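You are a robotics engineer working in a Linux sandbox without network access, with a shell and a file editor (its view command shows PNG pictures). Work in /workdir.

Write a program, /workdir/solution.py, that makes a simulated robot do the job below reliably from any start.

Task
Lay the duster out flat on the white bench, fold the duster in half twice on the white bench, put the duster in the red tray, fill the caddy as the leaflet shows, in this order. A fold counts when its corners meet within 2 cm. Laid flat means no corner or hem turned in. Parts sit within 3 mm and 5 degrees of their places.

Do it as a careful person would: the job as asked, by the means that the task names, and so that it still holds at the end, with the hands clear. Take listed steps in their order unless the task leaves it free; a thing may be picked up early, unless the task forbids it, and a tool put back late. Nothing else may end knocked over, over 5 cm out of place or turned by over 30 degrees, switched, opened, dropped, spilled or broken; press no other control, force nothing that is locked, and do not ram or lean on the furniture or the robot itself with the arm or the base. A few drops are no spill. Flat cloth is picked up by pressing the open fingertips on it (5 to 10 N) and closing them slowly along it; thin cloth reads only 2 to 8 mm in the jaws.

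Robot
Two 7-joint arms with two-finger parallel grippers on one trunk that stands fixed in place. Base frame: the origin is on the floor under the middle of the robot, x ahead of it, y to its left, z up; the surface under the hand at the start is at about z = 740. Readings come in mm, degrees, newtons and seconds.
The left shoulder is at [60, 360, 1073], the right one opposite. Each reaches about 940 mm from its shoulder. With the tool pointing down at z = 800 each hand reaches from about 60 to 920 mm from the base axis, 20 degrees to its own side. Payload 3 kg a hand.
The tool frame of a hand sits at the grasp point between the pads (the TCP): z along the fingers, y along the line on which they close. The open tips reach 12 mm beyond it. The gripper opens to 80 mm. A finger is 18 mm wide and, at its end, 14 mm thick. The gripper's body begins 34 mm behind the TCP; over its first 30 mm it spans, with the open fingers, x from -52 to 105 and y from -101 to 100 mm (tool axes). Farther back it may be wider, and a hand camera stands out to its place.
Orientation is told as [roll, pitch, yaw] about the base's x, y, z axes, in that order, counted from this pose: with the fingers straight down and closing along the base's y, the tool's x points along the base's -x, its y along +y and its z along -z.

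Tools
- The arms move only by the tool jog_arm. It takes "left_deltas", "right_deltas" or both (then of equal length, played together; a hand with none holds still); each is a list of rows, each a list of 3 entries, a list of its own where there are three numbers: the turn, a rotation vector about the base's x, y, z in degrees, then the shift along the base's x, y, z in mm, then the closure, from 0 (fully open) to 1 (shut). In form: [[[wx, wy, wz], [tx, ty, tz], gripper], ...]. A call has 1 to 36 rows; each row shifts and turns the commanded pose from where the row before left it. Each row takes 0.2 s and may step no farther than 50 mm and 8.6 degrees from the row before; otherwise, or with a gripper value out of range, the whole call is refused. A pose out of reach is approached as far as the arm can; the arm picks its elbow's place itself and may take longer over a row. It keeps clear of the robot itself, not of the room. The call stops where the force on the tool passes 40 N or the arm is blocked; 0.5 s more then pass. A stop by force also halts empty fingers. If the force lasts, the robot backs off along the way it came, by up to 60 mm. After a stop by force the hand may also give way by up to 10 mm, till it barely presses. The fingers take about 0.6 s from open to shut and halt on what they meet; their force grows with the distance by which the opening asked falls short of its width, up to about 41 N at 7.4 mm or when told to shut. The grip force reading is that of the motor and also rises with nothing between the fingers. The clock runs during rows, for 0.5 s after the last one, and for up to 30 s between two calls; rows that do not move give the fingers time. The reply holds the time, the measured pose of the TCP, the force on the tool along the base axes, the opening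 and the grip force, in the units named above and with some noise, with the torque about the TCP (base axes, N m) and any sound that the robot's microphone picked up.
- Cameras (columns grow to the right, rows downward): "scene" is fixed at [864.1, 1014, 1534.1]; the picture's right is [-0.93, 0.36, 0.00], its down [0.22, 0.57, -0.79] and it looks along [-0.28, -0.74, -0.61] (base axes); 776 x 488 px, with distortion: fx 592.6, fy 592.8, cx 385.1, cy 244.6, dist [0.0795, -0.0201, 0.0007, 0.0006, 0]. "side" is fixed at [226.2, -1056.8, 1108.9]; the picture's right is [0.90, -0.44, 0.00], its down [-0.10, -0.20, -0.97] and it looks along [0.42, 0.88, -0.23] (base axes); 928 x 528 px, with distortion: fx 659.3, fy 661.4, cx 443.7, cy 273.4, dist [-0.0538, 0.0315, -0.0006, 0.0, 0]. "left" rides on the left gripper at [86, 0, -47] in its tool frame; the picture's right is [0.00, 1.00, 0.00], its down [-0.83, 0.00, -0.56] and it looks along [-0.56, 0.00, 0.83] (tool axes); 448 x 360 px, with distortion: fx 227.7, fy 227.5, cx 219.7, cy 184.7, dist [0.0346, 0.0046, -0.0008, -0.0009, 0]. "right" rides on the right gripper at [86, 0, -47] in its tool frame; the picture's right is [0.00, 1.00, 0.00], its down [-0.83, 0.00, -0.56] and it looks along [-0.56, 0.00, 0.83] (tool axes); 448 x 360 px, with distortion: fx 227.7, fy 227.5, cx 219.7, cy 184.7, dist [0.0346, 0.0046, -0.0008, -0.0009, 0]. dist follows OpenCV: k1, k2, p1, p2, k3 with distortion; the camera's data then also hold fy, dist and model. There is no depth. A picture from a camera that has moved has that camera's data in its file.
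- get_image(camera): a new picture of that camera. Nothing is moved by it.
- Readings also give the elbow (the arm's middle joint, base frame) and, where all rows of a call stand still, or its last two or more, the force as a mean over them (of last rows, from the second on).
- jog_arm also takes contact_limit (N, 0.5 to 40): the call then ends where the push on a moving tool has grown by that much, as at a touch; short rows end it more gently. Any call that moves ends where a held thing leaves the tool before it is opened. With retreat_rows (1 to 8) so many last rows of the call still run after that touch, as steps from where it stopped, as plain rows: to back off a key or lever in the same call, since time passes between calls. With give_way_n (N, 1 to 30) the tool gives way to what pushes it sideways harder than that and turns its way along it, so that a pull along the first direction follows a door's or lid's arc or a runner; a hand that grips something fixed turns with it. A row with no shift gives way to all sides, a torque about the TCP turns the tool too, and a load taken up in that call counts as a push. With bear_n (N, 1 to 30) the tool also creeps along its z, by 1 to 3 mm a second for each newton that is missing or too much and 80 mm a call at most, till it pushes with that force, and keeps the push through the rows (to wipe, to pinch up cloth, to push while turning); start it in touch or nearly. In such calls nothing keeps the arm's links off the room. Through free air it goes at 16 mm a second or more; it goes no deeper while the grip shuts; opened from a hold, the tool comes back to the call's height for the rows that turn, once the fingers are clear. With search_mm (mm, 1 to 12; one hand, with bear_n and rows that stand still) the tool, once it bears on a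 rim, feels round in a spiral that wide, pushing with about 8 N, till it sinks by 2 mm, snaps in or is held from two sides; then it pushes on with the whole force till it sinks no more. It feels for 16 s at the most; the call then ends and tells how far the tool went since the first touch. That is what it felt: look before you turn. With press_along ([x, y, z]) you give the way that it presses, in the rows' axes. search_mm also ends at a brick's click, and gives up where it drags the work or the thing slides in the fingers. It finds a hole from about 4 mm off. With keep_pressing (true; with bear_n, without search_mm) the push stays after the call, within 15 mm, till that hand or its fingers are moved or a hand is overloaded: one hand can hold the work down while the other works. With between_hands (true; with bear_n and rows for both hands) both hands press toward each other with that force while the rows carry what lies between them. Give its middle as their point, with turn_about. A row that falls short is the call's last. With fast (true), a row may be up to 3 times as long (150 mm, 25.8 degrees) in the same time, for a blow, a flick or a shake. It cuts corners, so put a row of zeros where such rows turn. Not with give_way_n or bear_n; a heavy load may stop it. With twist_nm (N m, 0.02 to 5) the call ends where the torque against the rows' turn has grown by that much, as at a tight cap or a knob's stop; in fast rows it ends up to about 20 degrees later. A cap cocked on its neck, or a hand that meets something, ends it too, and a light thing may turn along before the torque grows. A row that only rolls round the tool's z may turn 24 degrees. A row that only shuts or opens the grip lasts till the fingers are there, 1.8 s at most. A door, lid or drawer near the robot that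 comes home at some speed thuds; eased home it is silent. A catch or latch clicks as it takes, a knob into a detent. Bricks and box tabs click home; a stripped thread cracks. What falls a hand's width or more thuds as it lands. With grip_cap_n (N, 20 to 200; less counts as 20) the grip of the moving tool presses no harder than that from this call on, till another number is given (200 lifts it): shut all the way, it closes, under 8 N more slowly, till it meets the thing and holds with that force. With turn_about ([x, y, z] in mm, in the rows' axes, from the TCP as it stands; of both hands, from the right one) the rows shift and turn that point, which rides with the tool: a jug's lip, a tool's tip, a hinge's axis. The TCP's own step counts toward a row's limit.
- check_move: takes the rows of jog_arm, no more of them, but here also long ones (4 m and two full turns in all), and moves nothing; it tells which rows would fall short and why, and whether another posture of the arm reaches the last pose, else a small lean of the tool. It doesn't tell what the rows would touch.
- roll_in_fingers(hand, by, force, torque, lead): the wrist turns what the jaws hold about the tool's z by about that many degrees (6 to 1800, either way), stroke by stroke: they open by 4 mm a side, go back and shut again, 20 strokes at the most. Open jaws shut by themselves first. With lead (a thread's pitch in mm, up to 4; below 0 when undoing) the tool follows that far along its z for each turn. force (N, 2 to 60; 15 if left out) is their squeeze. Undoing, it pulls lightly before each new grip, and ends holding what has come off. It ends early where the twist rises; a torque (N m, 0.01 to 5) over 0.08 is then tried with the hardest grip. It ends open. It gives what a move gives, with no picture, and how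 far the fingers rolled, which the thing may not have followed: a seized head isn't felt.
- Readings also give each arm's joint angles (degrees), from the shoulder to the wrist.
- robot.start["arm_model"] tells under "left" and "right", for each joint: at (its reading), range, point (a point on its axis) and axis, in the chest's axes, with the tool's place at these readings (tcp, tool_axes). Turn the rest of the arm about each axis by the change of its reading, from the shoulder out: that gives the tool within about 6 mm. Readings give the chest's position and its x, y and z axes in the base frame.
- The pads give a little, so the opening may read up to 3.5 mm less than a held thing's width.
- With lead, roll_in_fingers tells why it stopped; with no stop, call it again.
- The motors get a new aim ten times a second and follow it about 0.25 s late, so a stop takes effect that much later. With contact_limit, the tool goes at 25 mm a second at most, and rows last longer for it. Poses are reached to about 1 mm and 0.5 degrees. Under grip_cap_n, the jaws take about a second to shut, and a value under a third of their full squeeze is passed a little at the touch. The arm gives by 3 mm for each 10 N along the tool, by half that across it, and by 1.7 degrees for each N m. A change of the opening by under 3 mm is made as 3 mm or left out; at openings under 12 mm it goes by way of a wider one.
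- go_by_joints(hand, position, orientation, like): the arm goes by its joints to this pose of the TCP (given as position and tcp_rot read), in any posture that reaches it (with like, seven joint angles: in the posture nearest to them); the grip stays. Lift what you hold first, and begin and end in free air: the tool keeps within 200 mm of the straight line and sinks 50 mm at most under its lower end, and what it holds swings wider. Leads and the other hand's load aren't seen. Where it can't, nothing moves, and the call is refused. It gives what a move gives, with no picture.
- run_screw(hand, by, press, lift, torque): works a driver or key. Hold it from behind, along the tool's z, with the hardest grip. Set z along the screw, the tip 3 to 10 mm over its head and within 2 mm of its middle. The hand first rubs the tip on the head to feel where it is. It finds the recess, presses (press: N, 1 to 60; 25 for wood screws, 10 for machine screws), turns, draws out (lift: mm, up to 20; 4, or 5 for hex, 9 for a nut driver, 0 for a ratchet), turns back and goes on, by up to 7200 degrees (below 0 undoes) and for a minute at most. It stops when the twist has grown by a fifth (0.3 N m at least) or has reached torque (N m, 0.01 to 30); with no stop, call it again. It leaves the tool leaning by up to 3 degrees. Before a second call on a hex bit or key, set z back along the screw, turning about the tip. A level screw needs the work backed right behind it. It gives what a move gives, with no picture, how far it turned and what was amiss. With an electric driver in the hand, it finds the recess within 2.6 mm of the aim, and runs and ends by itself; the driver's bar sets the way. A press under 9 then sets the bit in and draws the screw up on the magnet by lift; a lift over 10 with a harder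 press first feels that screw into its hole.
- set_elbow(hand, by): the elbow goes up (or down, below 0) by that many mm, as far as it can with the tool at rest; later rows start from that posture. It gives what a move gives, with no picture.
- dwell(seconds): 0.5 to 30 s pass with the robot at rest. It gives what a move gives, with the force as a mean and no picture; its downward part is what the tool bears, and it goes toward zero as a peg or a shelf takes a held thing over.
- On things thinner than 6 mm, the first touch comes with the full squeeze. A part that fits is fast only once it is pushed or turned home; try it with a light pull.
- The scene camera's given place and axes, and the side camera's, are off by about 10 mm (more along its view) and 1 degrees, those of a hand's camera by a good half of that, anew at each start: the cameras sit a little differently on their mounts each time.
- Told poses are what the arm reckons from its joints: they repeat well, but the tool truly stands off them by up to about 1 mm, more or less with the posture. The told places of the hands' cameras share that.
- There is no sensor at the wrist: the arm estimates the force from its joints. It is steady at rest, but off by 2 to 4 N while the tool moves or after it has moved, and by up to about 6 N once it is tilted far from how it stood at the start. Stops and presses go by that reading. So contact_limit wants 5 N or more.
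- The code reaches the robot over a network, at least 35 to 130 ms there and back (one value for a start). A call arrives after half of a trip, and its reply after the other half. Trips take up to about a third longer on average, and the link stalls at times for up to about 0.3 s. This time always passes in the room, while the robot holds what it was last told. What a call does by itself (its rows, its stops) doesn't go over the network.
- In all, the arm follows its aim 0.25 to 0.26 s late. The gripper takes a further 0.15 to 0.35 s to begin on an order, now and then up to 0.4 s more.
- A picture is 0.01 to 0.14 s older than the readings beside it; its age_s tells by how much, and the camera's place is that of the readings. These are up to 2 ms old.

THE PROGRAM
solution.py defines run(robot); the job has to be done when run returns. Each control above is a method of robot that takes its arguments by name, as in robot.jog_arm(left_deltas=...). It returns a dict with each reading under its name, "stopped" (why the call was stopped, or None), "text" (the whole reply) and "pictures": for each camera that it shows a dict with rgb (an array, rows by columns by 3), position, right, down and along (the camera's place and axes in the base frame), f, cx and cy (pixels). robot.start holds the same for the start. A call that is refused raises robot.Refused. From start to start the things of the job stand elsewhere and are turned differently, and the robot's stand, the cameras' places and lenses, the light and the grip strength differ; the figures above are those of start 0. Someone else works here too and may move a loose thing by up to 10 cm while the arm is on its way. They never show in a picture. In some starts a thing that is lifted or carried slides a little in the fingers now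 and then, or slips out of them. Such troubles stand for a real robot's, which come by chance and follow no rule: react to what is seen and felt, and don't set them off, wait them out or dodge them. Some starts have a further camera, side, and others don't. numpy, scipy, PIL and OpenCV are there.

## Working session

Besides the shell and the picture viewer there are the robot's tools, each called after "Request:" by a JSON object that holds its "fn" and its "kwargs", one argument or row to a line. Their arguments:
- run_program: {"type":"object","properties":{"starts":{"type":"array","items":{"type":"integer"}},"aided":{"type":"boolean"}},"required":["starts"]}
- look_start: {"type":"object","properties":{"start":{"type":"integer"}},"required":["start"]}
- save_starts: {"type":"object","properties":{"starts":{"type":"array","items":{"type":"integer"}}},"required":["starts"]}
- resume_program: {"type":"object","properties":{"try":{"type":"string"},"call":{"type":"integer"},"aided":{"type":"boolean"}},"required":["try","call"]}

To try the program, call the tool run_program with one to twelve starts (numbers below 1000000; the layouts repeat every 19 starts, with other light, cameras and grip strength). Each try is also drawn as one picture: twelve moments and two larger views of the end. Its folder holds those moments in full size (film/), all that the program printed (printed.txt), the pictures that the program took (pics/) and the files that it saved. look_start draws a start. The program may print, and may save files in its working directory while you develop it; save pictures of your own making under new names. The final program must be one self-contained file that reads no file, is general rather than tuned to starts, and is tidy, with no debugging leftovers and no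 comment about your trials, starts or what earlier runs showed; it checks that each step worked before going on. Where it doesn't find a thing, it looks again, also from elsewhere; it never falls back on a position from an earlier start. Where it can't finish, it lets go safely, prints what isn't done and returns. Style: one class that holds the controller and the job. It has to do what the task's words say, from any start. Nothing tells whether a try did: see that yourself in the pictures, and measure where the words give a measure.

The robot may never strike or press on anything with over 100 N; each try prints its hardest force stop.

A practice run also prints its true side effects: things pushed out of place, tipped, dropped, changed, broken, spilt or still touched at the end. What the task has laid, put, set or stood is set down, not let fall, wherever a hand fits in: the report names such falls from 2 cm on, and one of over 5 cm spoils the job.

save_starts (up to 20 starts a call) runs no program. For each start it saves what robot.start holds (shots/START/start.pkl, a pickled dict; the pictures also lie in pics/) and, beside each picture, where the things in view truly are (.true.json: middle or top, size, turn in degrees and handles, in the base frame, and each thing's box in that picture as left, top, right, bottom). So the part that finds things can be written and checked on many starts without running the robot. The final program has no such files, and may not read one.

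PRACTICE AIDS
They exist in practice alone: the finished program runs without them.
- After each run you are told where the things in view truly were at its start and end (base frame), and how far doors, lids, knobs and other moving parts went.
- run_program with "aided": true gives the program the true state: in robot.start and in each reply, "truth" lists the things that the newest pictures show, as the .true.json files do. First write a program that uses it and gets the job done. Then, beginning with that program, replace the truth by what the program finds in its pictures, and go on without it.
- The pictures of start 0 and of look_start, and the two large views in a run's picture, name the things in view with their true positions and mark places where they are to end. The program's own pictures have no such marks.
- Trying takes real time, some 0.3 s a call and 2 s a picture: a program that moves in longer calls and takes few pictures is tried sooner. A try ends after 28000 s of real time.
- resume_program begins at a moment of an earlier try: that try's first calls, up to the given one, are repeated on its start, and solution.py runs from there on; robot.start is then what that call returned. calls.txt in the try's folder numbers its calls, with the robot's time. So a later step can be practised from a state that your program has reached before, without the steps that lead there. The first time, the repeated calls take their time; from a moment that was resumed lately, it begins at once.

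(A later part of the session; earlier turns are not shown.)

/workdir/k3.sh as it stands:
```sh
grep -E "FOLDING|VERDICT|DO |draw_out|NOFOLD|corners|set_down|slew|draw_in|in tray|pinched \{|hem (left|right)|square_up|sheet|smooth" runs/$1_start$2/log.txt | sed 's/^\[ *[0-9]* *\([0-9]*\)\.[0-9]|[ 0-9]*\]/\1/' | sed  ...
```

```bash
cd /workdir && sed -i 's/s\/inset|opening/s\/5.199999999999999\/5.2\/; s\/ S 0 \\[ *-?[0-9]+ +-?[0-9]{3}[^|]*\/\/g; s\/inset|opening/' k3.sh && for s in 138 142 143 145; do echo "#### $s"; sh k3.sh 050 $s | sed -E 's/\| S 0 \[[^]]*[0-9]{3}[^]]*\] \[[^]]*\] +-?[0-9]+ +[0-9]+//g; s/ dip 0.0//; s/ dip 2//' | cut -c1-330; done
```

```text
#### 138
 
87 draw_out [ 599 -139 0.] | p {3.1} 
116 draw_out [ 587 -294 0.] | p {2.1} 
139 DO ends 109 L 20 | h -15 | p {0, 3.9} 
160 DO ends 113 L 20 | h -15.5 | p {0, 3.9} 
179 DO ends 109 L 20 | h -21.5 | p {0, 3.9} 
201 DO ends 109 L 20 | h -19.5 | p {0, 3.9} 
222 DO ends 108 L 20 | h -19 | p {0, 3.9} 
243 DO ends 108 L 20 | h -20 | p {0, 3.9} 
269 draw_out [ 590 -313 0.] | p {2.9} 
295 DO ends 87 L 20 | h -2.5 | p {2.1, 3.9} 
324 DO edge 271 L 10 | h -4.5 | h 0 | p {1.6, 4.7} s dip -1 
341 DO edge 232 L 20 | h -6 | h 2 | p {1.6, 3.1} s dip -1 
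359 draw_out [ 566 -170 0.] | p {11.7} 
385 draw_out [ 655 -276 0.] | p {3.9} 
411 draw_out [ 613 -357 0.] | p {3.4} 
443 DO ends 82 L 20 | h -4.5 | p {3.1, 3.9} 
480 draw_out [ 593 -236 0.] | p {3.1} 
506 draw_out [ 565 -276 0.] | p {0.8} 
519 draw_out [ 559 -245 0.] | p {2.1}
545 DO ends 105 L 20 | h 3 | p {13.5, 12.5} | S 0 [ -9 -35 -61 4.] [14.4 9.3 22.3 6.2]  41  3478
577 DO hem 23 L 20 | h 0 | h 7 | p {2.6, 2.6} | S 0 [ 0 -22 -9 -4.] [4.5 3.9 4 6.5]  -18  44 | sm | S 0 [ 1 -21 -8 -2.] [3.4 4.6 4 7.1]  -20  0
622 square_up -20 | S 0 [ 3 -18 -4 -1.] [1.7 3.2 4.5 7.7]  -11  0
632 square_up -11 | S 0 [ 3 -17 -2 -1.] [1.9 3 4.2 7.2]  -7  0
641 DO hem 90 L 20 | h 20.5 | h 0.5 | p {1.8, 1.8} | S 0 [-2 -8 -3 3.] [5.4 2.6 4.4 6.6]  -8  1 | sm | S 0 [-2 -8 -4 2.] [5.7 2.9 4.8 5.3]  -6  2
684 FOLDING 0  12.2  36  0 | h -3.5 | h -2 | p {2.1, 2.1} | corners [[-1.2, -4.4], [13.7, 4.2]] 0 | S 1 [-6 4 7 3.] [1.4 4.2 3.8 4.3]  -2  64 | sm | sm | S 1 [-7 4 3 5.] [1.8 3.2 3.9 4.7]  1  0 | VERDICT 1 0 True true 15 
728 NOFOLD 1 [[767, -177], [767, 1], [422, 1], [422, -177]]
728 slew [ 507 -160 0.] [ 594 -113 0.] -89 | S 1 [-9 3 4 6.] [1.7 2.8 4 4.6]  -6  612
740 FOLDING 1  11  50  0 | h -2 | h -1 | p {6.8, 2.6} dip 1 | corners [[1.9, -13.9], [4.4, 4.2]] -20 | S 2 [ 2 -1 8 -2.] [1.8 5.1 3.8 1.7]  -3  1208 | sm | S 2 [ 1 -0 7 4.] [5.5 1.9 3.7 2.1]  4  806 | VERDICT 2 0 False true 20 
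786 draw_out [457 -65 0.] | p {2.6} 
811 draw_out [474 -78 0.] | p {4.7} 
837 DO ends 97 L 20 | h -4.5 | p {0, 7.3} 
862 draw_out [ 674 -305 0.] | p {3.6} 
892 DO ends 107 L 20 | h -1 | p {3.1, 4.4} 
920 DO hem 37 L 20 | h -1.5 | h 2 | p {2.3, 1.6} s dip -1 
942 DO ends 335 L 10 | p {2.1, 2.6} 
977 draw_out [ 552 -192 0.] | p {2.6} 
1001 DO ends 145 L 20 | h -5.5 | p {2.6, 3.9} | S 0 [-54 -96 -16 -14.] [12.6 10.7 18.4 2.1]  33  2396
1028 DO hem 24 L 10 | h -3 | h -1 | p {2.6, 2.6} | S 0 [ 2 -6 -14 -0.] [ 6.2 10.9 10.1 2.8]  -6  14 | sm | sm | sm | S 0 [-4 -4 -3 -4.] [3.3 5.4 5.6 4 ]  2  0
1097 NOFOLD 0 [[432, -21], [424, -351], [753, -360], [761, -30]]
1097 DO hem 86 L 20 | h -1 | h -1 | p {0, 5.2} | S 0 [ -8 -14 1 -2.] [8 6.5 5.6 6.4]  1  19 | sm | sm | sm | S 0 [ -5 -14 -4 -3.] [5.4 5.2 4.5 5.9]  -5  0
1145 DO hem 69 L 20 | h -3 | h 2 | p {2.1, 2.6} | S 0 [ 3 -34 -6 -33.] [3.8 3.4 6.6 4.7]  4  0
1169 DO hem 77 L 20 | h -2 | h 0.5 | p {2.3, 0.0} | S 0 [ -9 -36 2 -43.] [3.9 8.8 2 1.9]  12  11
1192 DO hem 56 L 20 | h -2.5 | h 1.5 | p {2.6, 2.6} | S 0 [ 1 1 1 -4.] [5.3 6.1 5.4 9.1]  5  0 | sm | sm | S 0 [-2 1 2 -5.] [2.9 4.9 5.7 4.4]  8  0
1239 square_up 8 | S 0 [ 4 2 -3 -1.] [4.6 4.4 4.7 2.7]  1  0
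1249 NOFOLD 0 [[434, -2], [436, -339], [771, -332], [766, -3]]
1249 DO hem 81 L 20 | h 0.5 | h -1 | p {2.6, 2.6} | S 0 [ 4 -5 -11 -3.] [2.8 3.7 7.9 5.8]  5  0 | sm | S 0 [ 4 2 -11 -5.] [4 3.5 1.4 4.1]  11  0
1292 square_up 11 | S 0 [ 3 1 -5 -1.] [2.6 2.7 2.7 5.4]  -1  0
1302 NOFOLD 0 [[433, -3], [436, -339], [769, -331], [765, -2]]
1302 DO hem 82 L 20 | h -3 | h -0.5 | p {2.3, 0.0} | S 0 [-9 -4 -2 -2.] [6.7 7.2 7.9 2.8]  -8  0 | sm | sm | sm | S 0 [-5 -3 -2 -2.] [4.9 3 3.4 2.5]  -10  0
1356 square_up -10
1356 NOFOLD 0 [[740, 9], [412, -4], [430, -333], [761, -321]]
1356 DO hem 81 L 20 | h -3 | h -0.5 | p {2.1, 0.0} | S 0 [-6 -7 -3 -3.] [5.4 3.1 7 3.8]  -16  0 | sm | S 0 [-7 -9 -4 -3.] [4.9 2.4 3.8 3.4]  -17  0
1389 square_up -17 | S 0 [-2 -3 0 2.] [5.8 2 2.9 1.8]  -2  0
1399 NOFOLD 0 [[720, 27], [391, -5], [420, -333], [752, -307]]
1399 DO hem 84 L 20 | h -0.5 | h 0 | p {0, 2.3} | S 0 [ 1 -5 -5 -15.] [5.6 3.5 5.5 6.9]  0  403 | sm | S 0 [ 1 -6 -5 -13.] [6.5 3.7 5.2 8.6]  -2  214
1427 DO hem 39 L 20 | h 0 | h 6.5 | p {2.9, 2.6}
#### 142
 
60 draw_out [ 498 -197 0.] | p {2.9} 
86 draw_out [ 457 -359 0.] | p {2.2} 
112 DO ends 107 L 10 | h -1 | p {0, 2.5} 
128 DO ends 110 L 20 | h -2 | p {0, 2.9} 
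146 DO ends 115 L 10 | h -3 | p {0, 3.1} 
162 DO ends 112 L 10 | h -2.5 | p {1.6, 2.2} 
193 DO edge 269 L 20 | h -3.5 | h 7.5 | p {0, 2.4} s dip -1 
214 DO edge 287 L 10 | h -3.5 | h 4 | p {2.4, 2.2} s dip -1 | S 0 [ -1 -21 -16 -60.] [13.2 7.3 16.1 11.9]  31  867
250 DO hem 48 L 10 | h -1.5 | h -2.5 | p {2.1, 0.0} | S 0 [ 6 -23 -18 -56.] [ 8.2 10.2 12.6 13.3]  36  378
271 DO hem 56 L 10 | h -2.5 | h -3.5 | p {2.7, 2.4} | S 0 [ -4 -12 -2 -2.] [ 3.8 11.8 7.6 6.2]  7  0 | sm | sm | sm | S 0 [-1 -5 -4 -5.] [3.4 4.7 4.4 3.6]  5  0
332 FOLDING 0  12.2  36  10 | h 0 | h -1 | p {2.1, 2.1} | corners [[1, -0.5], [2.6, 17]] -13 | S 1 [ 4 -1 3 -4.] [8.3 3.5 4 1.8]  6  40 | sm | sm | S 1 [ 5 -1 1 -2.] [3.9 5.5 4.3 1.7]  4  0 | VERDICT 1 0 True true 14 
385 slew [ 410 -249 0.] [ 490 -171 0.] -90 | S 1 [ 3 -1 -0 -2.] [4.1 7.8 5.5 3 ]  -3  0
409 FOLDING 1  11  50  6 | h 3.5 | h -3.5 | p {2.5, 5.5} dip 1 | corners [[11.3, 4.3], [-10.3, 15.5]] -20 | S 2 [ 7 -1 -0 -1.] [9.9 3.5 3.8 3.5]  2  1616 | sm | S 2 [ 5 -1 1 0.] [6.9 2.5 2.1 3.6]  2  1241 | VERDICT 2 0 False true 129 
451 draw_out [ 334 -198 0.] | p {2.9} 
479 draw_out [ 388 -350 0.] | p {2.7} 
507 DO ends 109 L 10 | h -5.5 | p {2.9, 2.4} 
533 DO hem 26 L 10 | h 6.5 | h 0.5 | p {2.5, 2.1} s dip -1 | S 0 [ 0 -6 -4 -1.] [ 8.2 3.8 13 4.1]  11  0 | sm | sm | S 0 [-1 -5 -3 -2.] [4.6 3.9 7.2 2.7]  11  0
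584 square_up 11 | S 0 [-2 -2 0 -1.] [3.5 5.6 3.3 3.7]  -1  0
593 FOLDING 0  12.2  36  10 | h 0.5 | h -2.5 | p {1.9, 2.5} | corners [[14.9, 8.2], [11.4, 12.1]] -6 | S 1 [ 2 -2 1 -2.] [8 3.8 3.2 2.9]  3  0 | sm | sm | S 1 [ 3 -2 0 -2.] [3.2 3.6 3.8 2.2]  2  0 | VERDICT 1 0 True true 9 
633 slew [ 423 -252 0.] [ 490 -171 0.] -90 | S 1 [-2 -2 -3 -2.] [2.9 4.3 4.6 3.3]  -6  0
652 NOFOLD 1 [[629, -59], [305, -126], [341, -285], [665, -218]]
652 slew [ 485 -172 0.] [ 490 -196 0.] -12 | S 1 [-2 -2 -2 -2.] [2.9 4.7 4.8 3.8]  -6  23
664 FOLDING 1  11  50  6 | h -1 | h -3.5 | p {2.5, 2.1} dip 1
680 set_down right | S 2 [144 -16 161 -5.] [ 7.2 46.5 88.4 16.1]  -4  2877
704 draw_out [ 421 -368 0.] | p {3.1} 
742 draw_out [ 579 -338 0.] | p {4.0} 
771 draw_out [ 478 -332 0.] | p {4.6} 
796 DO ends 114 L 10 | h 3.5 | p {2.5, 3.4} 
828 DO hem 31 L 10 | h 0 | h 0.5 | p {2.2, 2.2} s dip -1 | S 0 [-14 -38 -1 -35.] [2.6 8.8 3 4.5]  -8  0
851 DO hem 61 L 10 | h -2.5 | h 0.5 | p {2.2, 2.2} | S 0 [ 2 -5 -5 -3.] [ 7.2 3.7 3.6 20.9]  10  0 | sm | sm | S 0 [ 1 -5 -5 -3.] [ 6.2 3.8 2.8 20.6]  9  0
898 DO hem 87 L 10 | h -3 | h 2.5 | p {1.9, 0.0} | S 0 [-18 -3 5 -1.] [ 4.3 13.3 7.5 6.2]  15  1 | sm | sm | sm | S 0 [-8 -4 -1 -2.] [4.1 7.9 3.1 3.5]  3  0
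955 FOLDING 0  5.2  50  10 | h 4 | h 1.5 | p {2.1, 0.0} | S 0 [ 0 -2 -6 -7.] [8.2 4 8.9 7.5]  -4  0 | sm | sm | sm | S 0 [ 1 -3 -6 -6.] [7.2 3.6 5.1 4.2]  -4  0
1000 FOLDING 0  6.699999999999999  50  10 | h 4 | h 3 | p {2.5, 2.5} | corners [[-2, -2.5], [1, 3]] 1 | S 1 [-4 -2 2 -4.] [3.3 2.1 3.6 3.3]  0  0 | sm | sm | S 1 [-8 -1 -0 -3.] [3.9 2.7 3.3 3.7]  0  0 | VERDICT 1 0 True true 5 
1063 slew [ 407 -250 0.] [ 490 -171 0.] -90 | S 1 [-26 -0 2 -2.] [7.3 4.5 5.1 9.6]  -17  841
1078 DO hem 77 L 10 | h -7 | h -9.5 | p {2.4, 3.1} s dip -1 
1096 DO hem 77 L 10 | h -0.5 | h 4 | p {1.9, 3.6} s dip -1 
1113 DO hem 45 L 10 | h -2 | h -6 | p {1.9, 2.5} s dip -1 
1144 draw_out [ 469 -247 0.] | p {4.0} 
1167 draw_out [ 512 -306 0.] | p {2.5} 
1189 DO ends 126 L 10 | h -4 | p {2.2, 8.2} 
1223 DO ends 406 L 10 | p {2.7, 7.2}
#### 143
 
125 draw_out [ 649 -211 0.] | p {2.7} 
152 draw_out [ 577 -336 0.] | p {2.7} 
176 DO ends 107 L 10 | h 0.5 | p {2.3, 4.7} 
203 draw_out [ 582 -187 0.] | p {2.7}
227 draw_out [ 473 -361 0.] | p {3.5} 
262 DO ends 115 L 10 | h -17 | p {0, 9.0}
282 DO ends 114 L 10 | h -19.5 | p {0, 8.2} 
303 DO ends 438 L 10 | p {2.3, 10.1}
339 DO hem 5 L 10 | h 0.5 | h 30
346 DO hem 7 L 10 | h 0.5 | h 30
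355 DO hem 12 L 10 | h 0 | h 30
363 DO edge 382 L 10 | h -11 | h -11.5 | p {3.1, 2.3} ['right'] dip -1 | S 0 [ 1 -34 -18 5.] [ 8.5 4.7 13.7 6.4]  -16  269
393 DO hem 62 L 10 | h 1 | h -3 | p {2, 2.0} | S 0 [ -1 -7 -13 2.] [3.8 3.3 8.6 3.4]  -5  0 | sm | S 0 [ -1 -8 -12 2.] [3.8 4.3 5.7 3.1]  -5  0
430 DO hem 89 L 10 | h -1 | h -1 | p {1.2, 2.0} 
460 DO ends 385 L 10 | p {2.3, 2.3} 
506 draw_out [ 486 -212 0.] | p {0.0} 
520 draw_out [ 492 -207 0.] | p {2.3} 
545 DO ends 104 L 10 | h -2 | p {2.7, 2.7} 
574 DO hem 22 L 10 | h 1.5 | h 1 | p {2, 2.3} | S 0 [ -0 -20 -12 -0.] [ 6 4.2 14.5 5.7]  4  0 | sm | sm | S 0 [ -1 -3 -20 -10.] [ 5.6 4.3 4.6 11.7]  -4  0 | sm | S 0 [ -1 -3 -21 -9.] [ 5.7 4.1 4.8 10.3]  -3  14
634 DO hem 77 L 10 | h -1 | h -1 | p {0.8, 0.0} | S 0 [ 2 -3 -6 -10.] [5.2 3.5 5.9 5.9]  -2  0
654 FOLDING 0  5.2  50  10 | h -8 | h 8 | p {2, 2.0} | corners [[1.4, -14], [6.5, -2.9]] -3 | S 1 [-2 -1 2 -5.] [3 3.2 2.7 4.6]  -4  0 | sm | sm | S 1 [-2 -1 0 -2.] [6.4 2.7 2.3 4.5]  -4  0 | VERDICT 1 0 False true 9 
703 DO hem 77 L 10 | h -7.5 | h -1.5 | p {2.3, 2.0} s dip -1 | S 0 [ 1 -20 -3 -1.] [11.6 3.3 8.9 4.4]  -22  0 | sm | sm | S 0 [-0 -4 -3 -7.] [2.9 4.9 5.5 3.6]  -12  0
751 square_up -12 | S 0 [ 2 -2 -2 -3.] [2.6 1.9 3.9 2.9]  -1  0
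760 FOLDING 0  5.2  50  10 | h -1.5 | h 2 | p {2, 1.2} | corners [[6.5, -12.7], [7.1, -1.7]] -7 | S 1 [-2 1 2 -0.] [2.3 2.2 4.1 2 ]  1  322 | sm | sm | S 1 [-3 3 1 1.] [2.5 1.8 4.7 3.2]  0  0 | VERDICT 1 0 True true 16 
812 slew [ 532 -195 0.] [592 -92 0.] -93 | S 1 [-10 2 2 1.] [3.6 2.2 4.5 3.8]  -7  452
825 FOLDING 1  11  50  6 | h -4.5 | h -2.5 | p {3.9, 8.2} dip 1 | corners [[-3.4, -1.7], [-0.1, 3]] -3 | S 2 [ 3 -11 6 4.] [8 2.8 4.8 2.8]  -1  1653 | sm | S 2 [ 3 -10 5 6.] [6.6 3 5.1 2.3]  -1  605 | VERDICT 2 0 False true 15 
865 draw_out [445 -44 0.] | p {2.3} 
893 draw_out [ 619 -280 0.] | p {2.7} 
920 DO ends 55 L 10 | h -3 | p {0, 3.1}
940 DO ends 429 L 10 | p {0, 2.7} 
958 DO ends 413 L 10 | p {0, 3.1} 
982 draw_out [ 684 -215 0.] | p {2.7} 
1010 DO ends 144 L 10 | h -11 | p {2.3, 2.7} 
1040 DO hem 6 L 10 | h 30 
1047 DO hem 9 L 10 | h 18.5 | h 0.5 | p {2, 2.3} | S 0 [ -1 -13 -2 4.] [3.1 3.1 7.8 7.3]  -14  0 | sm | sm | S 0 [-2 -9 -3 2.] [2.4 3.3 3.7 4.7]  -8  0
1090 square_up -8
1090 NOFOLD 0 [[430, -332], [760, -344], [772, -20], [443, 3]]
1090 DO hem 79 L 10 | h 0.5 | h 8.5 | p {2, 2.0} | S 0 [ -1 -6 -10 -1.] [3.7 5.1 8.2 7.7]  -11  0 | sm | sm | S 0 [-1 -3 -9 -4.] [3.1 5.3 1.9 3.7]  -9  0
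1136 square_up -9 | S 0 [ 1 0 -5 -2.] [2.8 4.7 3 2.7]  1  0
1146 FOLDING 0  5.2  50  6 | h -1 | h 1 | p {2.3, 1.2} | corners [[2.7, -6.9], [4.4, 3.1]] -5 | S 1 [-1 -1 -1 -3.] [1.7 3.6 3.7 2.6]  -2  23 | sm | sm | S 1 [-2 0 -5 -2.] [1.6 3.1 4.5 2 ]  -1  0 | VERDICT 1 0 True true 12 
1193 slew [ 517 -175 0.] [592 -92 0.] -92 | S 1 [-7 -1 -2 -2.] [2.8 1.9 4.3 3.6]  -8  0
1206 FOLDING 1  11  50  6 | h -2 | h -2 | p {2.7, 5.9} dip 1 | corners [[1.7, -2.4], [1.6, -1.4]] 2 | S 2 [ 2 -3 3 3.] [4.4 5.1 1.5 2.8]  -7  281 | sm | S 2 [ 4 -3 1 3.] [4.3 5.9 1.6 1.9]  -7  49 | VERDICT 2 0 True true 15 
1245 slew [503 -92 0.] [ 519 -262 0.] -4 | S 2 [ 3 -4 0 4.] [3.9 5.8 2.4 2.2]  -8  82
1274 draw_in [ 598 -343 0.] | p {3.5} | S 2 [ 7 -12 2 5.] [ 5.2 6 11.9 2.9]  1  12
1297 in tray 101 | VERDICT 2 4 False true 16 
1302 draw_out [ 800 -556 0.] | p {4.3}
#### 145
 
56 draw_out [727 26 0.] | p {3.5} 
87 draw_out [ 520 -363 0.] | p {4.2} 
112 DO ends 99 L 10 | h 16.5 | p {4.2, 6.1} 
138 DO edge 207 L 20 | h -2 | h -9 | p {0, 2.6} s dip -1 
163 DO edge 217 L 20 | h -3.5 | h -11 | p {0, 2.2} s dip -1 
180 DO edge 239 L 20 | h -3.5 | h -5 | p {0, 1.9} s dip -1 
199 DO edge 217 L 20 | h -4 | h -21.5 | p {0, 2.6} s dip -1 | S 0 [-57 -98 -72 -44.] [ 9.9 10.9 55.2 59.7]  -92  3140
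218 DO ends 403 L 10 | p {2.6, 2.2}
246 DO edge 324 L 10 | h -7 | h -3.5 | p {3.8, 1.9} ['right'] dip -1
272 DO hem 29 L 10 | h -3 | h 2.5 | p {2.6, 2.6} | S 0 [ -3 -32 -10 -41.] [ 3.8 4.1 4.2 10.4]  -5  175
305 DO hem 65 L 10 | h -2.5 | h 5.5 | p {1.6, 1.9} | S 0 [ 1 -3 -7 -1.] [4.3 7.5 2.5 5.7]  8  0 | sm | S 0 [ 0 -4 -7 -1.] [4.4 1.4 2.5 5.7]  9  0
342 square_up 9 | S 0 [-1 -2 -0 1.] [1.9 2.5 4.4 3.3]  0  0
352 FOLDING 0  5.2  50  10 | h 0 | h -3 | p {1.9, 2.2} | corners [[16.5, 2.9], [6.1, 22]] -15 | S 1 [-0 -2 3 -1.] [3.3 4.5 4.8 4.4]  -5  0 | sm | sm | S 1 [-2 -1 3 -1.] [4.3 4 5.1 4 ]  -4  0 | VERDICT 1 0 True true 14 
406 slew [ 458 -199 0.] [ 545 -128 0.] -86 | S 1 [-6 -1 -1 -3.] [4.1 4.1 5 3.7]  -8  0
420 FOLDING 1  11  50  6 | h 0 | h -3.5 | p {3.5, 4.5} dip 1 | corners [[4.4, 0.8], [-5.7, 11.7]] -8 | S 2 [15 1 -1 2.] [11.3 7.8 2.5 2.6]  5  240 | sm | S 2 [14 0 -1 3.] [9 8 2.6 3 ]  5  285 | VERDICT 2 0 False true 25 
455 draw_out [392 -86 0.] | p {3.8} 
477 draw_out [ 540 -250 0.] | p {2.6} 
499 DO ends 117 L 10 | h -1 | p {2.6, 3.8} 
527 DO hem 39 L 10 | h -1.5 | h -1 | p {1.9, 1.9} | S 0 [-3 0 0 -3.] [4.8 5.9 3.4 3 ]  1  0
556 FOLDING 0  5.2  50  10 | h -0.5 | h -2.5 | p {1.9, 2.6} | corners [[17.5, 1.9], [22.2, 21.8]] -23 | S 1 [-1 -3 4 -1.] [6.2 3.2 4.1 2.9]  -1  120 | sm | sm | S 1 [-1 -1 -1 -1.] [3.9 4.1 4.7 2.5]  0  0 | VERDICT 1 0 True true 10 
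614 slew [ 472 -195 0.] [ 545 -128 0.] -90 | S 1 [-7 -2 1 -1.] [2.6 5.3 4.7 4.4]  -6  63
626 FOLDING 1  11  50  6 | h 2.5 | h -1.5 | p {2.6, 3.2} dip 1 | corners [[3.6, -1.8], [-4.7, 13.8]] -16 | S 2 [ 4 -3 -2 0.] [9.7 2 2.3 3 ]  6  1798 | sm | S 2 [ 1 -2 -2 -1.] [6.2 1.8 2.6 3.7]  4  1412 | VERDICT 2 0 False true 191 
660 draw_out [413 -75 0.] | p {3.2} 
685 draw_out [ 460 -233 0.] | p {2.6} 
707 DO ends 133 L 10 | h -2 | p {2.6, 3.2} 
741 DO edge 354 L 10 | h -4 | h -1 | p {0, 1.9} s dip -1 
755 DO edge 319 L 10 | h -2 | h -0.5 | p {2.6, 1.9} s dip -1 | S 0 [-1 -6 -4 -1.] [11.2 6.3 9.9 3.7]  0  0 | sm | sm | sm | S 0 [-4 -8 -1 -1.] [5.6 4.5 4.5 4.4]  1  7
814 FOLDING 0  5.2  50  10 | h 0.5 | h -0.5 | p {1.9, 2.2} | corners [[11.6, 0.9], [6.2, 14.2]] -6 | S 1 [-5 -4 4 -2.] [2.7 6.6 4.3 3.4]  -4  21 | sm | sm | S 1 [-7 -3 2 -1.] [3.9 5.5 4.7 3.4]  -3  0 | VERDICT 1 0 True true 8 
863 slew [ 472 -214 0.] [ 545 -128 0.] -85 | S 1 [-8 -3 2 -1.] [5.2 5.4 6.9 5.7]  0  0
876 FOLDING 1  11  50  6 | h 6 | h 4 | p {11.5, 11.8} dip 1 | corners [[1.9, -1.2], [15, -0.7]] -11 | S 2 [164 -83 189 -84.] [2.7 5.7 8.9 9.1]  -4  606
897 draw_out [ 429 -348 0.] | p {2.9} 
924 draw_out [ 563 -251 0.] | p {7.0} 
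948 DO ends 112 L 10 | h 10 | p {2.6, 5.4} 
984 DO hem 7 L 10 | h 8.5 | h 0 | p {0, 2.6} s dip -1 
999 DO hem 10 L 10 | h 3.5 | h -3 | p {2.6, 2.6} s dip -1 | S 0 [ -1 -33 -5 -37.] [4.4 7.6 3.7 3.3]  0  9
1025 DO hem 64 L 10 | h -4.5 | h 11 | p {1.9, 1.9} | S 0 [ -1 -36 -5 -34.] [6.8 3.4 6.3 3.4]  -8  119
1050 DO hem 68 L 10 | h 4.5 | h -1.5 | p {2.6, 2.2} | S 0 [-2 -5 -1 -1.] [2.5 2.4 8.1 3.7]  -6  0 | sm | S 0 [-2 -5 1 -1.] [2.9 2.5 4.2 4 ]  -5  0
1088 FOLDING 0  5.2  50  10 | h 0.5 | h -0.5 | p {1.9, 2.6} | corners [[15.5, 7.9], [5.4, 20.4]] -8 | S 1 [-5 -2 3 -2.] [2.5 2.8 1.6 2.7]  1  0 | sm | sm | S 1 [-5 -3 0 -1.] [1.7 4.3 3.3 2.3]  1  0 | VERDICT 1 0 True true 7 
1144 slew [ 481 -197 0.] [ 545 -128 0.] -90 | S 1 [-9 -3 -1 -1.] [1.9 3.4 2.5 3.9]  -6  42
1160 FOLDING 1  11  50  6 | h -1 | h -1.5 | p {4.8, 4.5} dip 1 | corners [[0.3, -8.1], [3.1, -0.5]] -9 | S 2 [-3 -3 3 0.] [6.8 4.5 2.1 2.2]  4  226 | sm
```

```bash
cd /workdir && for s in 133 141 147 150 151; do echo "#### $s"; sh k3.sh 050 $s | sed -E 's/\| S 0 \[[^]]*[0-9]{3}[^]]*\] \[[^]]*\] +-?[0-9]+ +[0-9]+//g; s/ dip 0.0//; s/ dip 2//; s/\| S 0 \[([^]]*)\] \[[^]]*\] +-?[0-9]+ +[0-9]+/| S0 \1/g' | cut -c1-300; done; grep -h -E "layer_left|LAYER" runs/050*/log.txt | cut -c1-170
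```

```text
#### 133
 
50 draw_out [544 -80 0.] | p {3.6} 
73 draw_out [ 421 -265 0.] | p {4.0} 
95 DO ends 128 L 20 | h -3.5 | p {2.4, 4.8} 
126 DO edge 265 L 20 | h -1 | h 8 | p {2.4, 1.6} s dip -1 | S0  0 -69 0 -27.
152 DO hem 66 L 10 | h 0 | h -2.5 | p {2, 0.0} | S0  3 -70 2 -34.
174 DO hem 46 L 10 | h 1 | h -2 | p {2.4, 2.4} | S0  0 -6 -3 -1. | sm | S0  1 -7 -5 1.
218 FOLDING 0  5.2  50  10 | h -0.5 | h 1.5 | p {2, 2.4} | corners [[9, 2.4], [6.5, 3.4]] 4 | S 1 [-2 -0 0 -2.] [3.3 2.4 3.9 1.6]  1  0 | sm | sm | S 1 [-5 -0 -0 -0.] [2 2.5 3.6 2.4]  0  0 | VERDICT 1 0 True true 6 
275 slew [ 447 -200 0.] [ 520 -126 0.] -90 | S 1 [-8 -2 -0 -0.] [2.2 3.3 2.9 3.3]  -5  0
289 FOLDING 1  11  50  6 | h -4.5 | h -1.5 | p {7.2, 5.2} dip 1 | corners [[2.6, -2.9], [-2.8, 7.9]] -12 | S 2 [4 1 4 4.] [4.1 9.6 3.2 3.2]  -6  6 | sm | S 2 [3 1 4 6.] [3.2 8.9 2.6 2.4]  -5  26 | VERDICT 2 0 True true 8 
325 slew [ 424 -116 0.] [ 447 -159 0.] -1 | S 2 [2 2 4 5.] [3.2 8.5 2.9 2.2]  -5  0
353 draw_in [ 529 -241 0.] | p {6.8} | S 2 [ 1 -1 5 -3.] [3.6 3.5 1.8 3 ]  -6  6
373 in tray 113 | VERDICT 2 4 True true 8 
#### 141

70 draw_out [655 -31 0.] | p {3.4} 
95 draw_out [ 595 -238 0.] | p {0.0} 
109 draw_out [ 600 -213 0.] | p {1.8} 
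131 DO ends 114 L 10 | h -1.5 | p {2.6, 2.6} | S0  2 -3 -18 -0. | sm | S0  2 -2 -18 -0.
167 DO hem 60 L 10 | h -1.5 | h -1 | p {1.8, 2.1} | S0  3 -10 -7 1.
192 FOLDING 0  5.2  50  10 | h -4 | h -4.5 | p {2.1, 2.3} | corners [[10.8, -2.7], [6.1, -0.5]] 8 | S 1 [-2 -0 1 -1.] [1.6 1.2 1.5 3.5]  -7  0 | sm | sm | S 1 [-5 1 -1 -1.] [2.8 1.6 3.2 4.1]  -5  0 | VERDICT 1 0 True true 5 
248 slew [ 511 -193 0.] [593 -90 0.] -94 | S 1 [-6 -1 -1 -0.] [2 2.3 1.5 4 ]  -8  0
260 FOLDING 1  11  50  6 | h -4.5 | h -1.5 | p {2.3, 4.4} dip 1 | corners [[4.1, -1.8], [0.9, 2]] -4 | S 2 [ 4 -2 3 3.] [2.5 5.2 5.9 2.2]  3  401 | sm | S 2 [ 4 -0 3 1.] [1.9 2.4 4.5 1.9]  1  138 | VERDICT 2 0 True true 5 
297 slew [500 -84 0.] [ 520 -158 0.] -2 | S 2 [ 4 -1 3 2.] [2.2 2.5 4.1 2.1]  1  131
327 draw_in [ 604 -239 0.] | p {3.4} | S 2 [-1 -2 1 -2.] [2.6 2.1 5.9 2 ]  4  3
348 in tray 98 | VERDICT 2 4 True true 5 
#### 147
 
53 draw_out [602 -96 0.] | p {2.0} 
76 DO ends 122 L 10 | h 0.5 | p {2.3, 6.5} 
107 DO hem 41 L 10 | h 2 | h 0.5 | p {2.5, 2.0} | S0  1 -14 -7 -1. | sm | S0  2 -2 -9 -4.
141 square_up -18 | S0  4 0 -4 -2.
151 FOLDING 0  5.2  50  10 | h -1.5 | h -3.5 | p {2, 2.5} | corners [[8, -15.4], [20.3, -4.4]] -1 | S 1 [-2 -2 6 1.] [2.5 2.8 3.4 2.7]  -2  153 | sm | sm | S 1 [-2 -1 5 0.] [1.8 2.4 2.5 2.4]  -3  0 | VERDICT 1 0 True true 9 
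206 slew [ 477 -226 0.] [ 542 -126 0.] -97 | S 1 [-6 -2 2 1.] [2 2 2.2 3.6]  -8  74
222 FOLDING 1  11  50  6 | h -6 | h -0.5 | p {2.5, 11.7} dip 1 | corners [[3.3, -5.3], [-2.3, 5.9]] -15 | S 2 [-2 -3 5 3.] [4.5 1.6 2 1.7]  -1  860 | sm | S 2 [ 0 -0 3 9.] [7.3 3 1.9 2.5]  3  416 | VERDICT 2 0 False true 19 
260 draw_out [395 -78 0.] | p {4.3} 
290 draw_out [ 499 -341 0.] | p {3.1} 
320 DO ends 135 L 10 | h 0 | p {2.5, 2.3} 
359 DO hem 17 L 10 | h 25 | h 0.5 | p {2.2, 0.0} 
377 DO edge 302 L 10 | h 2.5 | h 1 | p {2.5, 2.5} s dip -1 | S0  -2 -16 -4 2. | sm | sm | S0  2 -16 -5 2.
419 square_up 9 | S0  2 -12 -4 3.
428 DO hem 90 L 10 | h 3 | h -0.5 | p {2, 0.0} | S0  2 -3 -10 2. | sm | sm | S0  3 -3 -10 2.
475 square_up 11 | S0  2 -3 -6 4.
485 FOLDING 0  5.2  50  10 | h -4.5 | h -1.5 | p {2.5, 2.5} | corners [[-0, 0], [10, 0.1]] 6 | S 1 [ 5 -1 0 -2.] [5.1 5.7 2.1 2.1]  -3  291 | sm | sm | S 1 [ 2 -0 -1 -1.] [2.8 4 2.3 3.4]  -2  0 | VERDICT 1 0 True true 10 
545 slew [ 468 -215 0.] [ 542 -126 0.] -87 | S 1 [ 1 -1 -0 -2.] [3.2 4.7 1.1 4.1]  -7  0
560 FOLDING 1  11  50  6 | h -2 | h -1.5 | p {8.5, 3.8} dip 1 | corners [[8.3, -4.2], [3.1, -1.9]] -2 | S 2 [-1 -1 3 2.] [2.2 6.3 4.9 4 ]  -4  941 | sm | S 2 [-2 -1 2 1.] [2.9 4.6 3.6 3.2]  -5  798 | VERDICT 2 0 False true 166 
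594 draw_out [404 -77 0.] | p {3.1} 
621 draw_out [ 493 -315 0.] | p {2.5} 
647 DO ends 119 L 10 | h -4 | p {3.4, 3.2} 
672 DO hem 15 L 10 | h 2.5 | h -1 | p {2, 2.0} | S0  2 -9 -5 2.
708 square_up -9 | S0  3 -5 -2 2.
718 FOLDING 0  5.2  50  10 | h -4 | h -3.5 | p {2.5, 2.9} | corners [[18.6, -14.7], [2.2, 3.7]] -13 | S 1 [ 2 0 6 -3.] [3.2 5.3 4 4.9]  1  366 | sm | sm | S 1 [ 0 -1 5 0.] [4.4 2.4 5.4 5.2]  6  0 | VERDICT 1 0 True true 11 
766 slew [ 451 -240 0.] [ 542 -126 0.] -91 | S 1 [-5 -5 -1 0.] [1.6 1.5 2.7 4.4]  -4  0
782 FOLDING 1  11  50  6 | h -3.5 | h 30 | S 1 [-6 -5 -0 0.] [2.8 1.6 2.9 4.8]  -4  0 | sm | sm | S 1 [-4 -1 0 1.] [2.6 2.6 3.5 4.8]  1  0 | VERDICT 1 0 True true 7 
819 FOLDING 1  11  50  6 | h -4.5 | h 10.5 | p {2.9, 2.9} dip 1 | corners [[4.9, 1.4], [1.4, 1.6]] -2 | S 2 [ 1 -3 -0 3.] [2.2 1.9 3.5 2.3]  4  380 | sm | S 2 [ 2 -2 -1 2.] [3.4 2.2 2.4 1.9]  3  229 | VERDICT 2 0 False true 16 
856 draw_out [396 -79 0.] | p {2.5} 
878 draw_out [ 635 -135 0.] | p {3.4} 
900 DO ends 93 L 10 | h -3 | p {2.5, 4.1} 
925 DO hem 24 L 10 | h 21.5 | h -1 | p {1.6, 0.0} s dip -1 
946 DO hem 9 L 10 | h 9.5 | h -2 | p {3.1, 2.3} s dip -1 
960 DO edge 265 L 20 | h 0 | h 7.5 | p {2, 2.3} s dip -1 
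987 DO hem 29 L 10 | h 1.5 | h 30 
995 DO hem 28 L 10 | h 1.5 | h 30 
1004 DO hem 25 L 10 | h 2 | h 30 
1018 DO hem 20 L 10 | h 1.5 | h 30 
1026 DO hem 17 L 10 | h 1 | h 30 
1035 DO hem 22 L 10 | h 1 | h 30 
1043 draw_out [ 410 -159 0.] | p {2.7} 
1069 draw_out [ 599 -171 0.] | p {3.2} 
1099 DO ends 101 L 10 | h -2.5 | p {2.3, 4.5} 
1127 DO ends 402 L 10 | p {2.3, 3.8} 
1163 DO ends 427 L 10 | p {2.7, 4.1} 
1196 draw_out [ 521 -273 0.] | p {2.2} 
1218 draw_out [ 511 -183 0.] | p {1.8} 
1238 DO ends 136 L 10 | h -7 | p {2.5, 3.1} 
1267 DO hem 33 L 10 | h -1.5 | h -0.5 | p {1.6, 2.0} s dip -1 
1290 DO edge 208 L 20 | h 10 | h 4.5 | p {2.3, 2.9} ['left'] dip -1
#### 150
 
46 draw_out [ 497 -113 0.] | p {3.5} 
68 draw_out [ 440 -321 0.] | p {0.0} 
85 draw_out [ 434 -306 0.] | p {2.1} 
112 DO ends 123 L 10 | h -6.5 | p {3.1, 2.4}
138 DO ends 453 L 10 | p {3.1, 2.8}
164 DO edge 331 L 10 | h -3.5 | h -14 | p {2.4, 2.4} ['left'] dip -1 | S0  -9 -63 -15 -46.
188 DO hem 14 L 10 | h 0.5 | h -1.5 | p {2.1, 1.8} | S0  -0 -52 -1 -51.
220 DO hem 56 L 10 | h 0.5 | h -0.5 | p {1.8, 2.4} | S0  -4 -13 -6 5. | sm | sm | sm | S0  2 -2 -7 -1. | sm | S0  3 -2 -9 -3.
287 DO hem 91 L 10 | h -3.5 | h 2 | p {1.8, 1.4} | S0  2 -7 -4 2. | sm | S0 -6 1 3 -7.
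330 FOLDING 0  5.2  50  0 | h -1.5 | h -0.5 | p {1.8, 1.8} | corners [[0, -0], [10.4, -5.6]] 14 | S 1 [-5 -2 3 1.] [2.5 2.4 2.1 2.6]  -4  198 | sm | sm | S 1 [-3 -1 3 0.] [3.4 1.8 2.1 3.2]  -3  0 | VERDICT 1 0 True true 7 
387 slew [ 397 -295 0.] [ 491 -217 0.] -91 | S 1 [-6 -2 -2 1.] [3.1 2.6 2.1 3.6]  -10  8
403 FOLDING 1  11  50  6 | h 6 | h 0.5 | p {2.1, 5.9} dip 1 | corners [[1.1, -7], [-1.1, -5]] -6 | S 2 [10 -4 3 1.] [ 4.4 10.2 3.5 1.5]  -5  1485 | sm | S 2 [10 -4 1 2.] [ 4.1 11.1 2.2 1.7]  -5  1165 | VERDICT 2 0 False true 156 
441 draw_out [ 332 -202 0.] | p {2.4} 
477 draw_out [ 432 -282 0.] | p {1.8} 
500 DO ends 147 L 10 | h -9.5 | p {0, 2.8} 
523 DO ends 152 L 10 | h -8 | p {0, 2.4} 
541 DO ends 144 L 10 | h -15.5 | p {0, 2.8} 
559 DO ends 144 L 10 | h -17 | p {0, 2.8} 
577 DO ends 141 L 10 | h -20 | p {0, 2.8} 
596 DO ends 136 L 10 | h -24 | p {0, 2.8} 
613 draw_out [ 341 -322 0.] | p {2.8} 
637 DO ends 95 L 10 | h 2 | p {4.5, 3.5} 
664 DO hem 42 L 10 | h -2 | h -2.5 | p {2.4, 2.1} | S0 -9 -3 1 -7. | sm | sm | S0 -9 -2 -0 -9.
707 square_up 8 | S0 -8 -1 2 -7.
718 NOFOLD 0 [[665, -140], [339, -140], [338, -472], [673, -466]]
718 DO hem 79 L 10 | h -2 | h -1.5 | p {2.1, 2.4} | S0  0 -34 -1 -40.
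745 DO hem 68 L 10 | h -3.5 | h -0.5 | p {2.8, 1.8} | S0  2 -23 -3 3. | sm | S0  1 -23 -3 2.
783 square_up -17 | S0  1 -4 0 -0.
792 FOLDING 0  12.2  36  10 | h 1 | h 9.5 | p {2.8, 1.8} | corners [[-0, 0], [0, -0]] 1 | S 1 [-4 6 6 -5.] [10.4 21.4 6.7 3.2]  9  181 | sm | sm | S 1 [-6 15 8 -3.] [ 8.6 14.3 6.9 3.9]  4  0 | VERDICT 1 0 False true 48 
831 DO hem 77 L 10 | h -13 | h 19 | p {2.4, 0.0} s dip -1 
850 DO hem 77 L 10 | h 11 | h 21.5 | p {3.5, 0.0} s dip -1 
870 DO hem 77 L 10 | h -3 | h 22 | p {2.4, 2.8} s dip -1 
891 draw_out [ 339 -428 0.] | p {2.8} 
921 draw_out [ 453 -278 0.] | p {2.4} 
947 DO ends 129 L 10 | h -2 | p {2.4, 2.8} 
974 DO hem 14 L 10 | h 2 | h -2 | p {2.4, 2.4} | S0  -7 -37 -3 -40.
1008 DO hem 74 L 10 | h 12 | h 9 | p {1.8, 2.4} | S0  3 -7 -2 -3. | sm | sm | S0  2 -4 -1 -5. | sm | S0  3 -4 -3 -5.
1061 DO hem 88 L 10 | h 0 | h -1 | p {2.8, 2.4} | S0 -0 -5 -4 1. | sm | sm | sm | S0 -1 -5 -4 2.
1119 FOLDING 0  12.2  36  10 | h 16.5 | h -3 | p {0, 2.4} | S0  3 -12 -12 -2. | sm | sm | S0  3 -8 -10 -2.
1154 square_up 13 | S0  3 -6 -6 2.
1168 FOLDING 0  13.7  36  10 | h 1 | h -3.5 | p {2.1, 2.4} | corners [[10.5, -0], [0, -0]] 9 | S 1 [-2 -3 1 -2.] [3.2 4.3 3.3 5.4]  1  28 | sm | sm | S 1 [-2 -3 0 1.] [3.3 4.7 3.6 4.6]  3  5 | VERDICT 1 0 True true 16 
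1217 slew [ 421 -299 0.] [ 491 -217 0.] -88 | S 1 [-1 -3 -0 0.] [4.3 5.3 3.1 4.3]  6  0
1229 FOLDING 1  11  50  6 | h 6.5 | h -0.5 | p {2.8, 10.8} dip 1 | corners [[6.8, -7.3], [20.3, -7.4]] -1 | S 2 [168 -76 172 -70.] [1.7 2.7 4.3 2 ]  -11  0
1250 draw_out [ 369 -168 0.] | p {2.8} 
1270 draw_out [ 567 -364 0.] | p {2.8}
#### 151
 
85 draw_out [614 -66 0.] | p {2.0} 
111 draw_out [ 572 -311 0.] | p {0.0} 
125 draw_out [ 569 -310 0.] | p {2.7} 
149 DO ends 114 L 10 | h -0.5 | p {3.7, 3.1}
181 draw_out [606 0 0.] | p {2.4} 
206 draw_out [ 681 -284 0.] | p {3.7} 
231 DO ends 88 L 10 | h -1 | p {2.7, 3.7} 
256 DO edge 227 L 20 | h 1 | h -3.5 | p {2.4, 2.0} s dip -1 
290 DO hem 11 L 10 | h -4.5 | h -1 | p {2.4, 2.7} | S0  4 -40 -44 -8.
322 DO hem 65 L 10 | h 6.5 | h 0.5 | p {2.7, 2.4} | S0  -5 -15 -9 3. | sm | sm | S0 -5 -7 -8 1.
364 square_up -7 | S0 -4 -5 -5 1.
373 FOLDING 0  5.2  50  10 | h 0.5 | h 0 | p {2.4, 2.0} | corners [[8.3, 4.3], [1, 1]] 5 | S 1 [-1 -1 2 -3.] [2 8.5 4.6 1.4]  -11  0 | sm | sm | S 1 [-1 0 -2 -1.] [1.7 6.8 5.8 1.7]  -13  0 | VERDICT 1 0 False true 15 
423 DO hem 77 L 10 | h -2 | h -1.5 | p {2, 0.0} s dip -1 
438 DO hem 77 L 10 | h -2 | h 0.5 | p {2.7, 2.0} s dip -1 
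462 DO hem 19 L 10 | h -0.5 | h 30 | S0 -97 -49 13 -64.
470 DO hem 15 L 10 | h 0 | h 30 | S0 -98 -46 13 -69.
478 DO hem 14 L 10 | h 2.5 | h 3.5 | p {2, 1.7} | S0  -6 -11 -0 0. | sm | S0  -6 -11 0 1.
519 square_up -9 | S0 -4 -6 3 2.
529 FOLDING 0  12.2  36  0 | h -1 | h -1 | p {2.4, 1.7} | corners [[16, 12.6], [6.4, 10.2]] 12 | S 1 [-2 5 3 1.] [3.1 2.7 3.9 3.5]  4  15 | sm | sm | S 1 [-6 6 -2 3.] [3.8 2.4 4.7 4.1]  7  0 | VERDICT 1 0 True true 16 
578 slew [ 514 -141 0.] [593 -91 0.] -88 | S 1 [-9 4 1 3.] [2.4 1.6 4.2 3.3]  -1  744
590 FOLDING 1  11  50  6 | h -3 | h -2 | p {2.7, 3.1} dip 1 | corners [[-2, -0.1], [-2.2, 6.9]] -6 | S 2 [ 6 -2 8 -1.] [6.3 3.5 3.8 2.4]  -8  918 | sm | S 2 [ 7 -1 6 -0.] [7.2 2.3 3.9 3.9]  -5  443 | VERDICT 2 0 False true 27 
630 draw_out [456 -34 0.] | p {2.0} 
658 draw_out [ 514 -328 0.] | p {0.0} 
671 draw_out [ 498 -312 0.] | p {2.7}
696 DO ends 112 L 10 | h -2 | p {0, 4.1}
717 DO ends 111 L 10 | h -1.5 | p {0, 3.7}
735 DO ends 109 L 10 | h -4 | p {0, 3.7}
756 DO ends 108 L 10 | h -0.5 | p {2, 3.7}
784 DO edge 328 L 10 | h -1 | h -5 | p {0, 3.1} ['left'] dip -1
799 DO edge 336 L 10 | h 0 | h -9 | p {2.7, 3.1} ['left'] dip -1 | S0  -2 -39 -6 -29.
825 DO hem 57 L 10 | h -3.5 | h -1.5 | p {2.4, 2.4} | S0 -14 -3 1 -4. | sm | S0 -12 -2 1 -4.
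862 DO hem 82 L 10 | h -2 | h -1.5 | p {2.4, 0.0} | S0 -11 -1 -1 5. | sm | sm | S0 -10 -4 -2 4.
902 FOLDING 0  5.2  50  10 | h -2.5 | h -1 | p {2.4, 2.4} | corners [[-0, 2], [7, -1.7]] -3 | S 1 [-2 -2 2 -2.] [2.3 1.8 3.6 2.3]  6  10 | sm | sm | S 1 [-4 -1 -1 -1.] [1.8 2.7 3.8 2.9]  3  0 | VERDICT 1 0 True true 5 
955 slew [ 504 -173 0.] [593 -91 0.] -93 | S 1 [-6 -5 -1 -0.] [2.2 3.6 2.5 3.3]  1  0
970 FOLDING 1  11  50  6 | h 0 | h -2.5 | p {2.4, 4.4} dip 1 | corners [[-2.5, 0.4], [2.1, -4.4]] 1 | S 2 [ 2 -0 3 1.] [2.7 4.6 7.3 2.1]  1  59 | sm | S 2 [ 3 3 3 -1.] [3.9 5.1 8.2 2.5]  1  169 | VERDICT 2 0 True true 19 
1005 slew [498 -91 0.] [ 520 -262 0.] -2 | S 2 [ 3 2 4 -1.] [3.1 5.5 7.5 1.8]  0  140
1037 draw_in [ 604 -341 0.] | p {3.1} | S 2 [ 3 -5 -2 4.] [ 5 6.4 11.9 3.7]  3  113
1058 in tray 108 | VERDICT 2 4 True true 17 
[170 301.0| 936] layer_left 0 of 713
[170 301.0| 936] LAYER False [[646, -36, 752], [353, -52, 741], [357, -49, 744], [647, -37, 758]] [645.0, -49.0, 768.0]
[260 414.8|1288] layer_left 282 of 713
[260 414.8|1288] LAYER False [[650, -68, 779], [379, -119, 754], [362, -119, 741], [676, -61, 746]] [651.0, -74.0, 770.0]
[433 705.8|2172] layer_left 0 of 713
[433 705.8|2172] LAYER False [[651, -63, 753], [360, -127, 750], [363, -126, 750], [645, -78, 765]] [644.0, -74.0, 769.0]
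[635 1054.3|3156] layer_left 0 of 713
[635 1054.3|3156] LAYER False [[349, -154, 744], [364, -147, 742], [625, -60, 758], [625, -61, 757]] [629.0, -71.0, 768.0]
[734 1214.6|3718] layer_left 0 of 713
[734 1214.6|3718] LAYER False [[634, -62, 770], [635, -73, 771], [354, -135, 741], [366, -134, 748]] [634.0, -69.0, 769.0]
[519 884.7|2865] layer_left 0 of 713
[519 884.7|2865] LAYER False [[342, -150, 756], [620, -76, 771], [619, -71, 768], [344, -150, 752]] [623.0, -89.0, 768.0]
[292 471.1|1348] layer_left 0 of 713
[292 471.1|1348] LAYER False [[343, -182, 741], [355, -176, 743], [622, -77, 778], [612, -61, 762]] [619.0, -71.0, 770.0]
[664 1143.3|3368] layer_left 0 of 713
[664 1143.3|3368] LAYER False [[657, -77, 764], [379, -118, 753], [364, -123, 745], [655, -76, 758]] [659.0, -89.0, 770.0]
[426 753.1|2113] layer_left 0 of 713
[426 753.1|2113] LAYER False [[717, -26, 758], [719, -41, 762], [434, -52, 744], [432, -41, 753]] [717.0, -35.0, 770.0]
[156 270.1| 774] layer_left 0 of 713
[156 270.1| 774] LAYER False [[425, -16, 741], [740, -24, 741], [718, -7, 755], [429, -15, 752]] [719.0, -15.0, 768.0]
[248 420.0|1323] layer_left 0 of 713
[248 420.0|1323] LAYER False [[556, -62, 755], [297, -198, 743], [301, -182, 751], [555, -68, 771]] [555.0, -69.0, 770.0]
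[400 674.6|2130] layer_left 0 of 713
[400 674.6|2130] LAYER False [[630, -120, 754], [327, -118, 743], [334, -109, 751], [622, -124, 773]] [621.0, -122.0, 769.0]
[447 836.9|2449] layer_left 0 of 713
[447 836.9|2449] LAYER False [[423, -19, 744], [429, -33, 744], [717, -17, 775], [717, -14, 772]] [716.0, -16.0, 769.0]
[654 1218.0|3645] layer_left 0 of 713
[654 1218.0|3645] LAYER False [[426, -20, 745], [716, -16, 779], [714, -2, 788], [432, -29, 751]] [715.0, -19.0, 770.0]
[238 431.2|1458] layer_left 0 of 713
[238 431.2|1458] LAYER False [[652, -30, 763], [651, -38, 784], [371, -72, 745], [367, -85, 748]] [655.0, -43.0, 769.0]
[352 638.0|2128] layer_left 22 of 713
[352 638.0|2128] LAYER False [[670, -49, 753], [665, -53, 773], [383, -50, 746], [376, -58, 748]] [664.0, -50.0, 768.0]
[491 886.5|2895] layer_left 0 of 713
[491 886.5|2895] LAYER False [[396, -42, 744], [395, -46, 753], [364, -370, 749], [371, -374, 747]] [524.0, -63.0, 770.0]
[649 1171.2|3904] layer_left 0 of 713
[649 1171.2|3904] LAYER False [[654, -23, 754], [371, -74, 749], [374, -69, 750], [657, -40, 773]] [656.0, -39.0, 768.0]
[141 234.2| 669] layer_left 0 of 713
[141 234.2| 669] LAYER False [[665, -43, 761], [381, -62, 759], [374, -57, 746], [667, -42, 747]] [666.0, -50.0, 769.0]
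[332 572.9|1646] layer_left 0 of 713
[332 572.9|1646] LAYER False [[665, -58, 771], [670, -51, 756], [374, -56, 741], [384, -56, 755]] [669.0, -54.0, 768.0]
[483 831.2|2424] layer_left 0 of 713
[483 831.2|2424] LAYER False [[662, -33, 770], [663, -44, 770], [368, -58, 741], [369, -64, 754]] [664.0, -46.0, 766.0]
[241 412.9|1304] layer_left 1 of 713
[241 412.9|1304] LAYER False [[576, -116, 759], [608, -117, 754], [298, -185, 741], [306, -186, 746]] [576.0, -113.0, 770.0]
[735 1239.7|3767] layer_left 0 of 713
[735 1239.7|3767] LAYER False [[326, -131, 741], [325, -464, 747], [327, -474, 747], [323, -146, 750]] [464.0, -147.0, 769.0]
[344 602.9|1738] layer_left 0 of 713
[344 602.9|1738] LAYER False [[429, -31, 745], [425, -15, 741], [718, -10, 757], [718, -12, 770]] [718.0, -14.0, 768.0]
[572 981.9|2814] layer_left 0 of 713
[572 981.9|2814] LAYER False [[424, -20, 741], [717, -12, 764], [719, -10, 786], [429, -24, 756]] [718.0, -18.0, 768.0]
```

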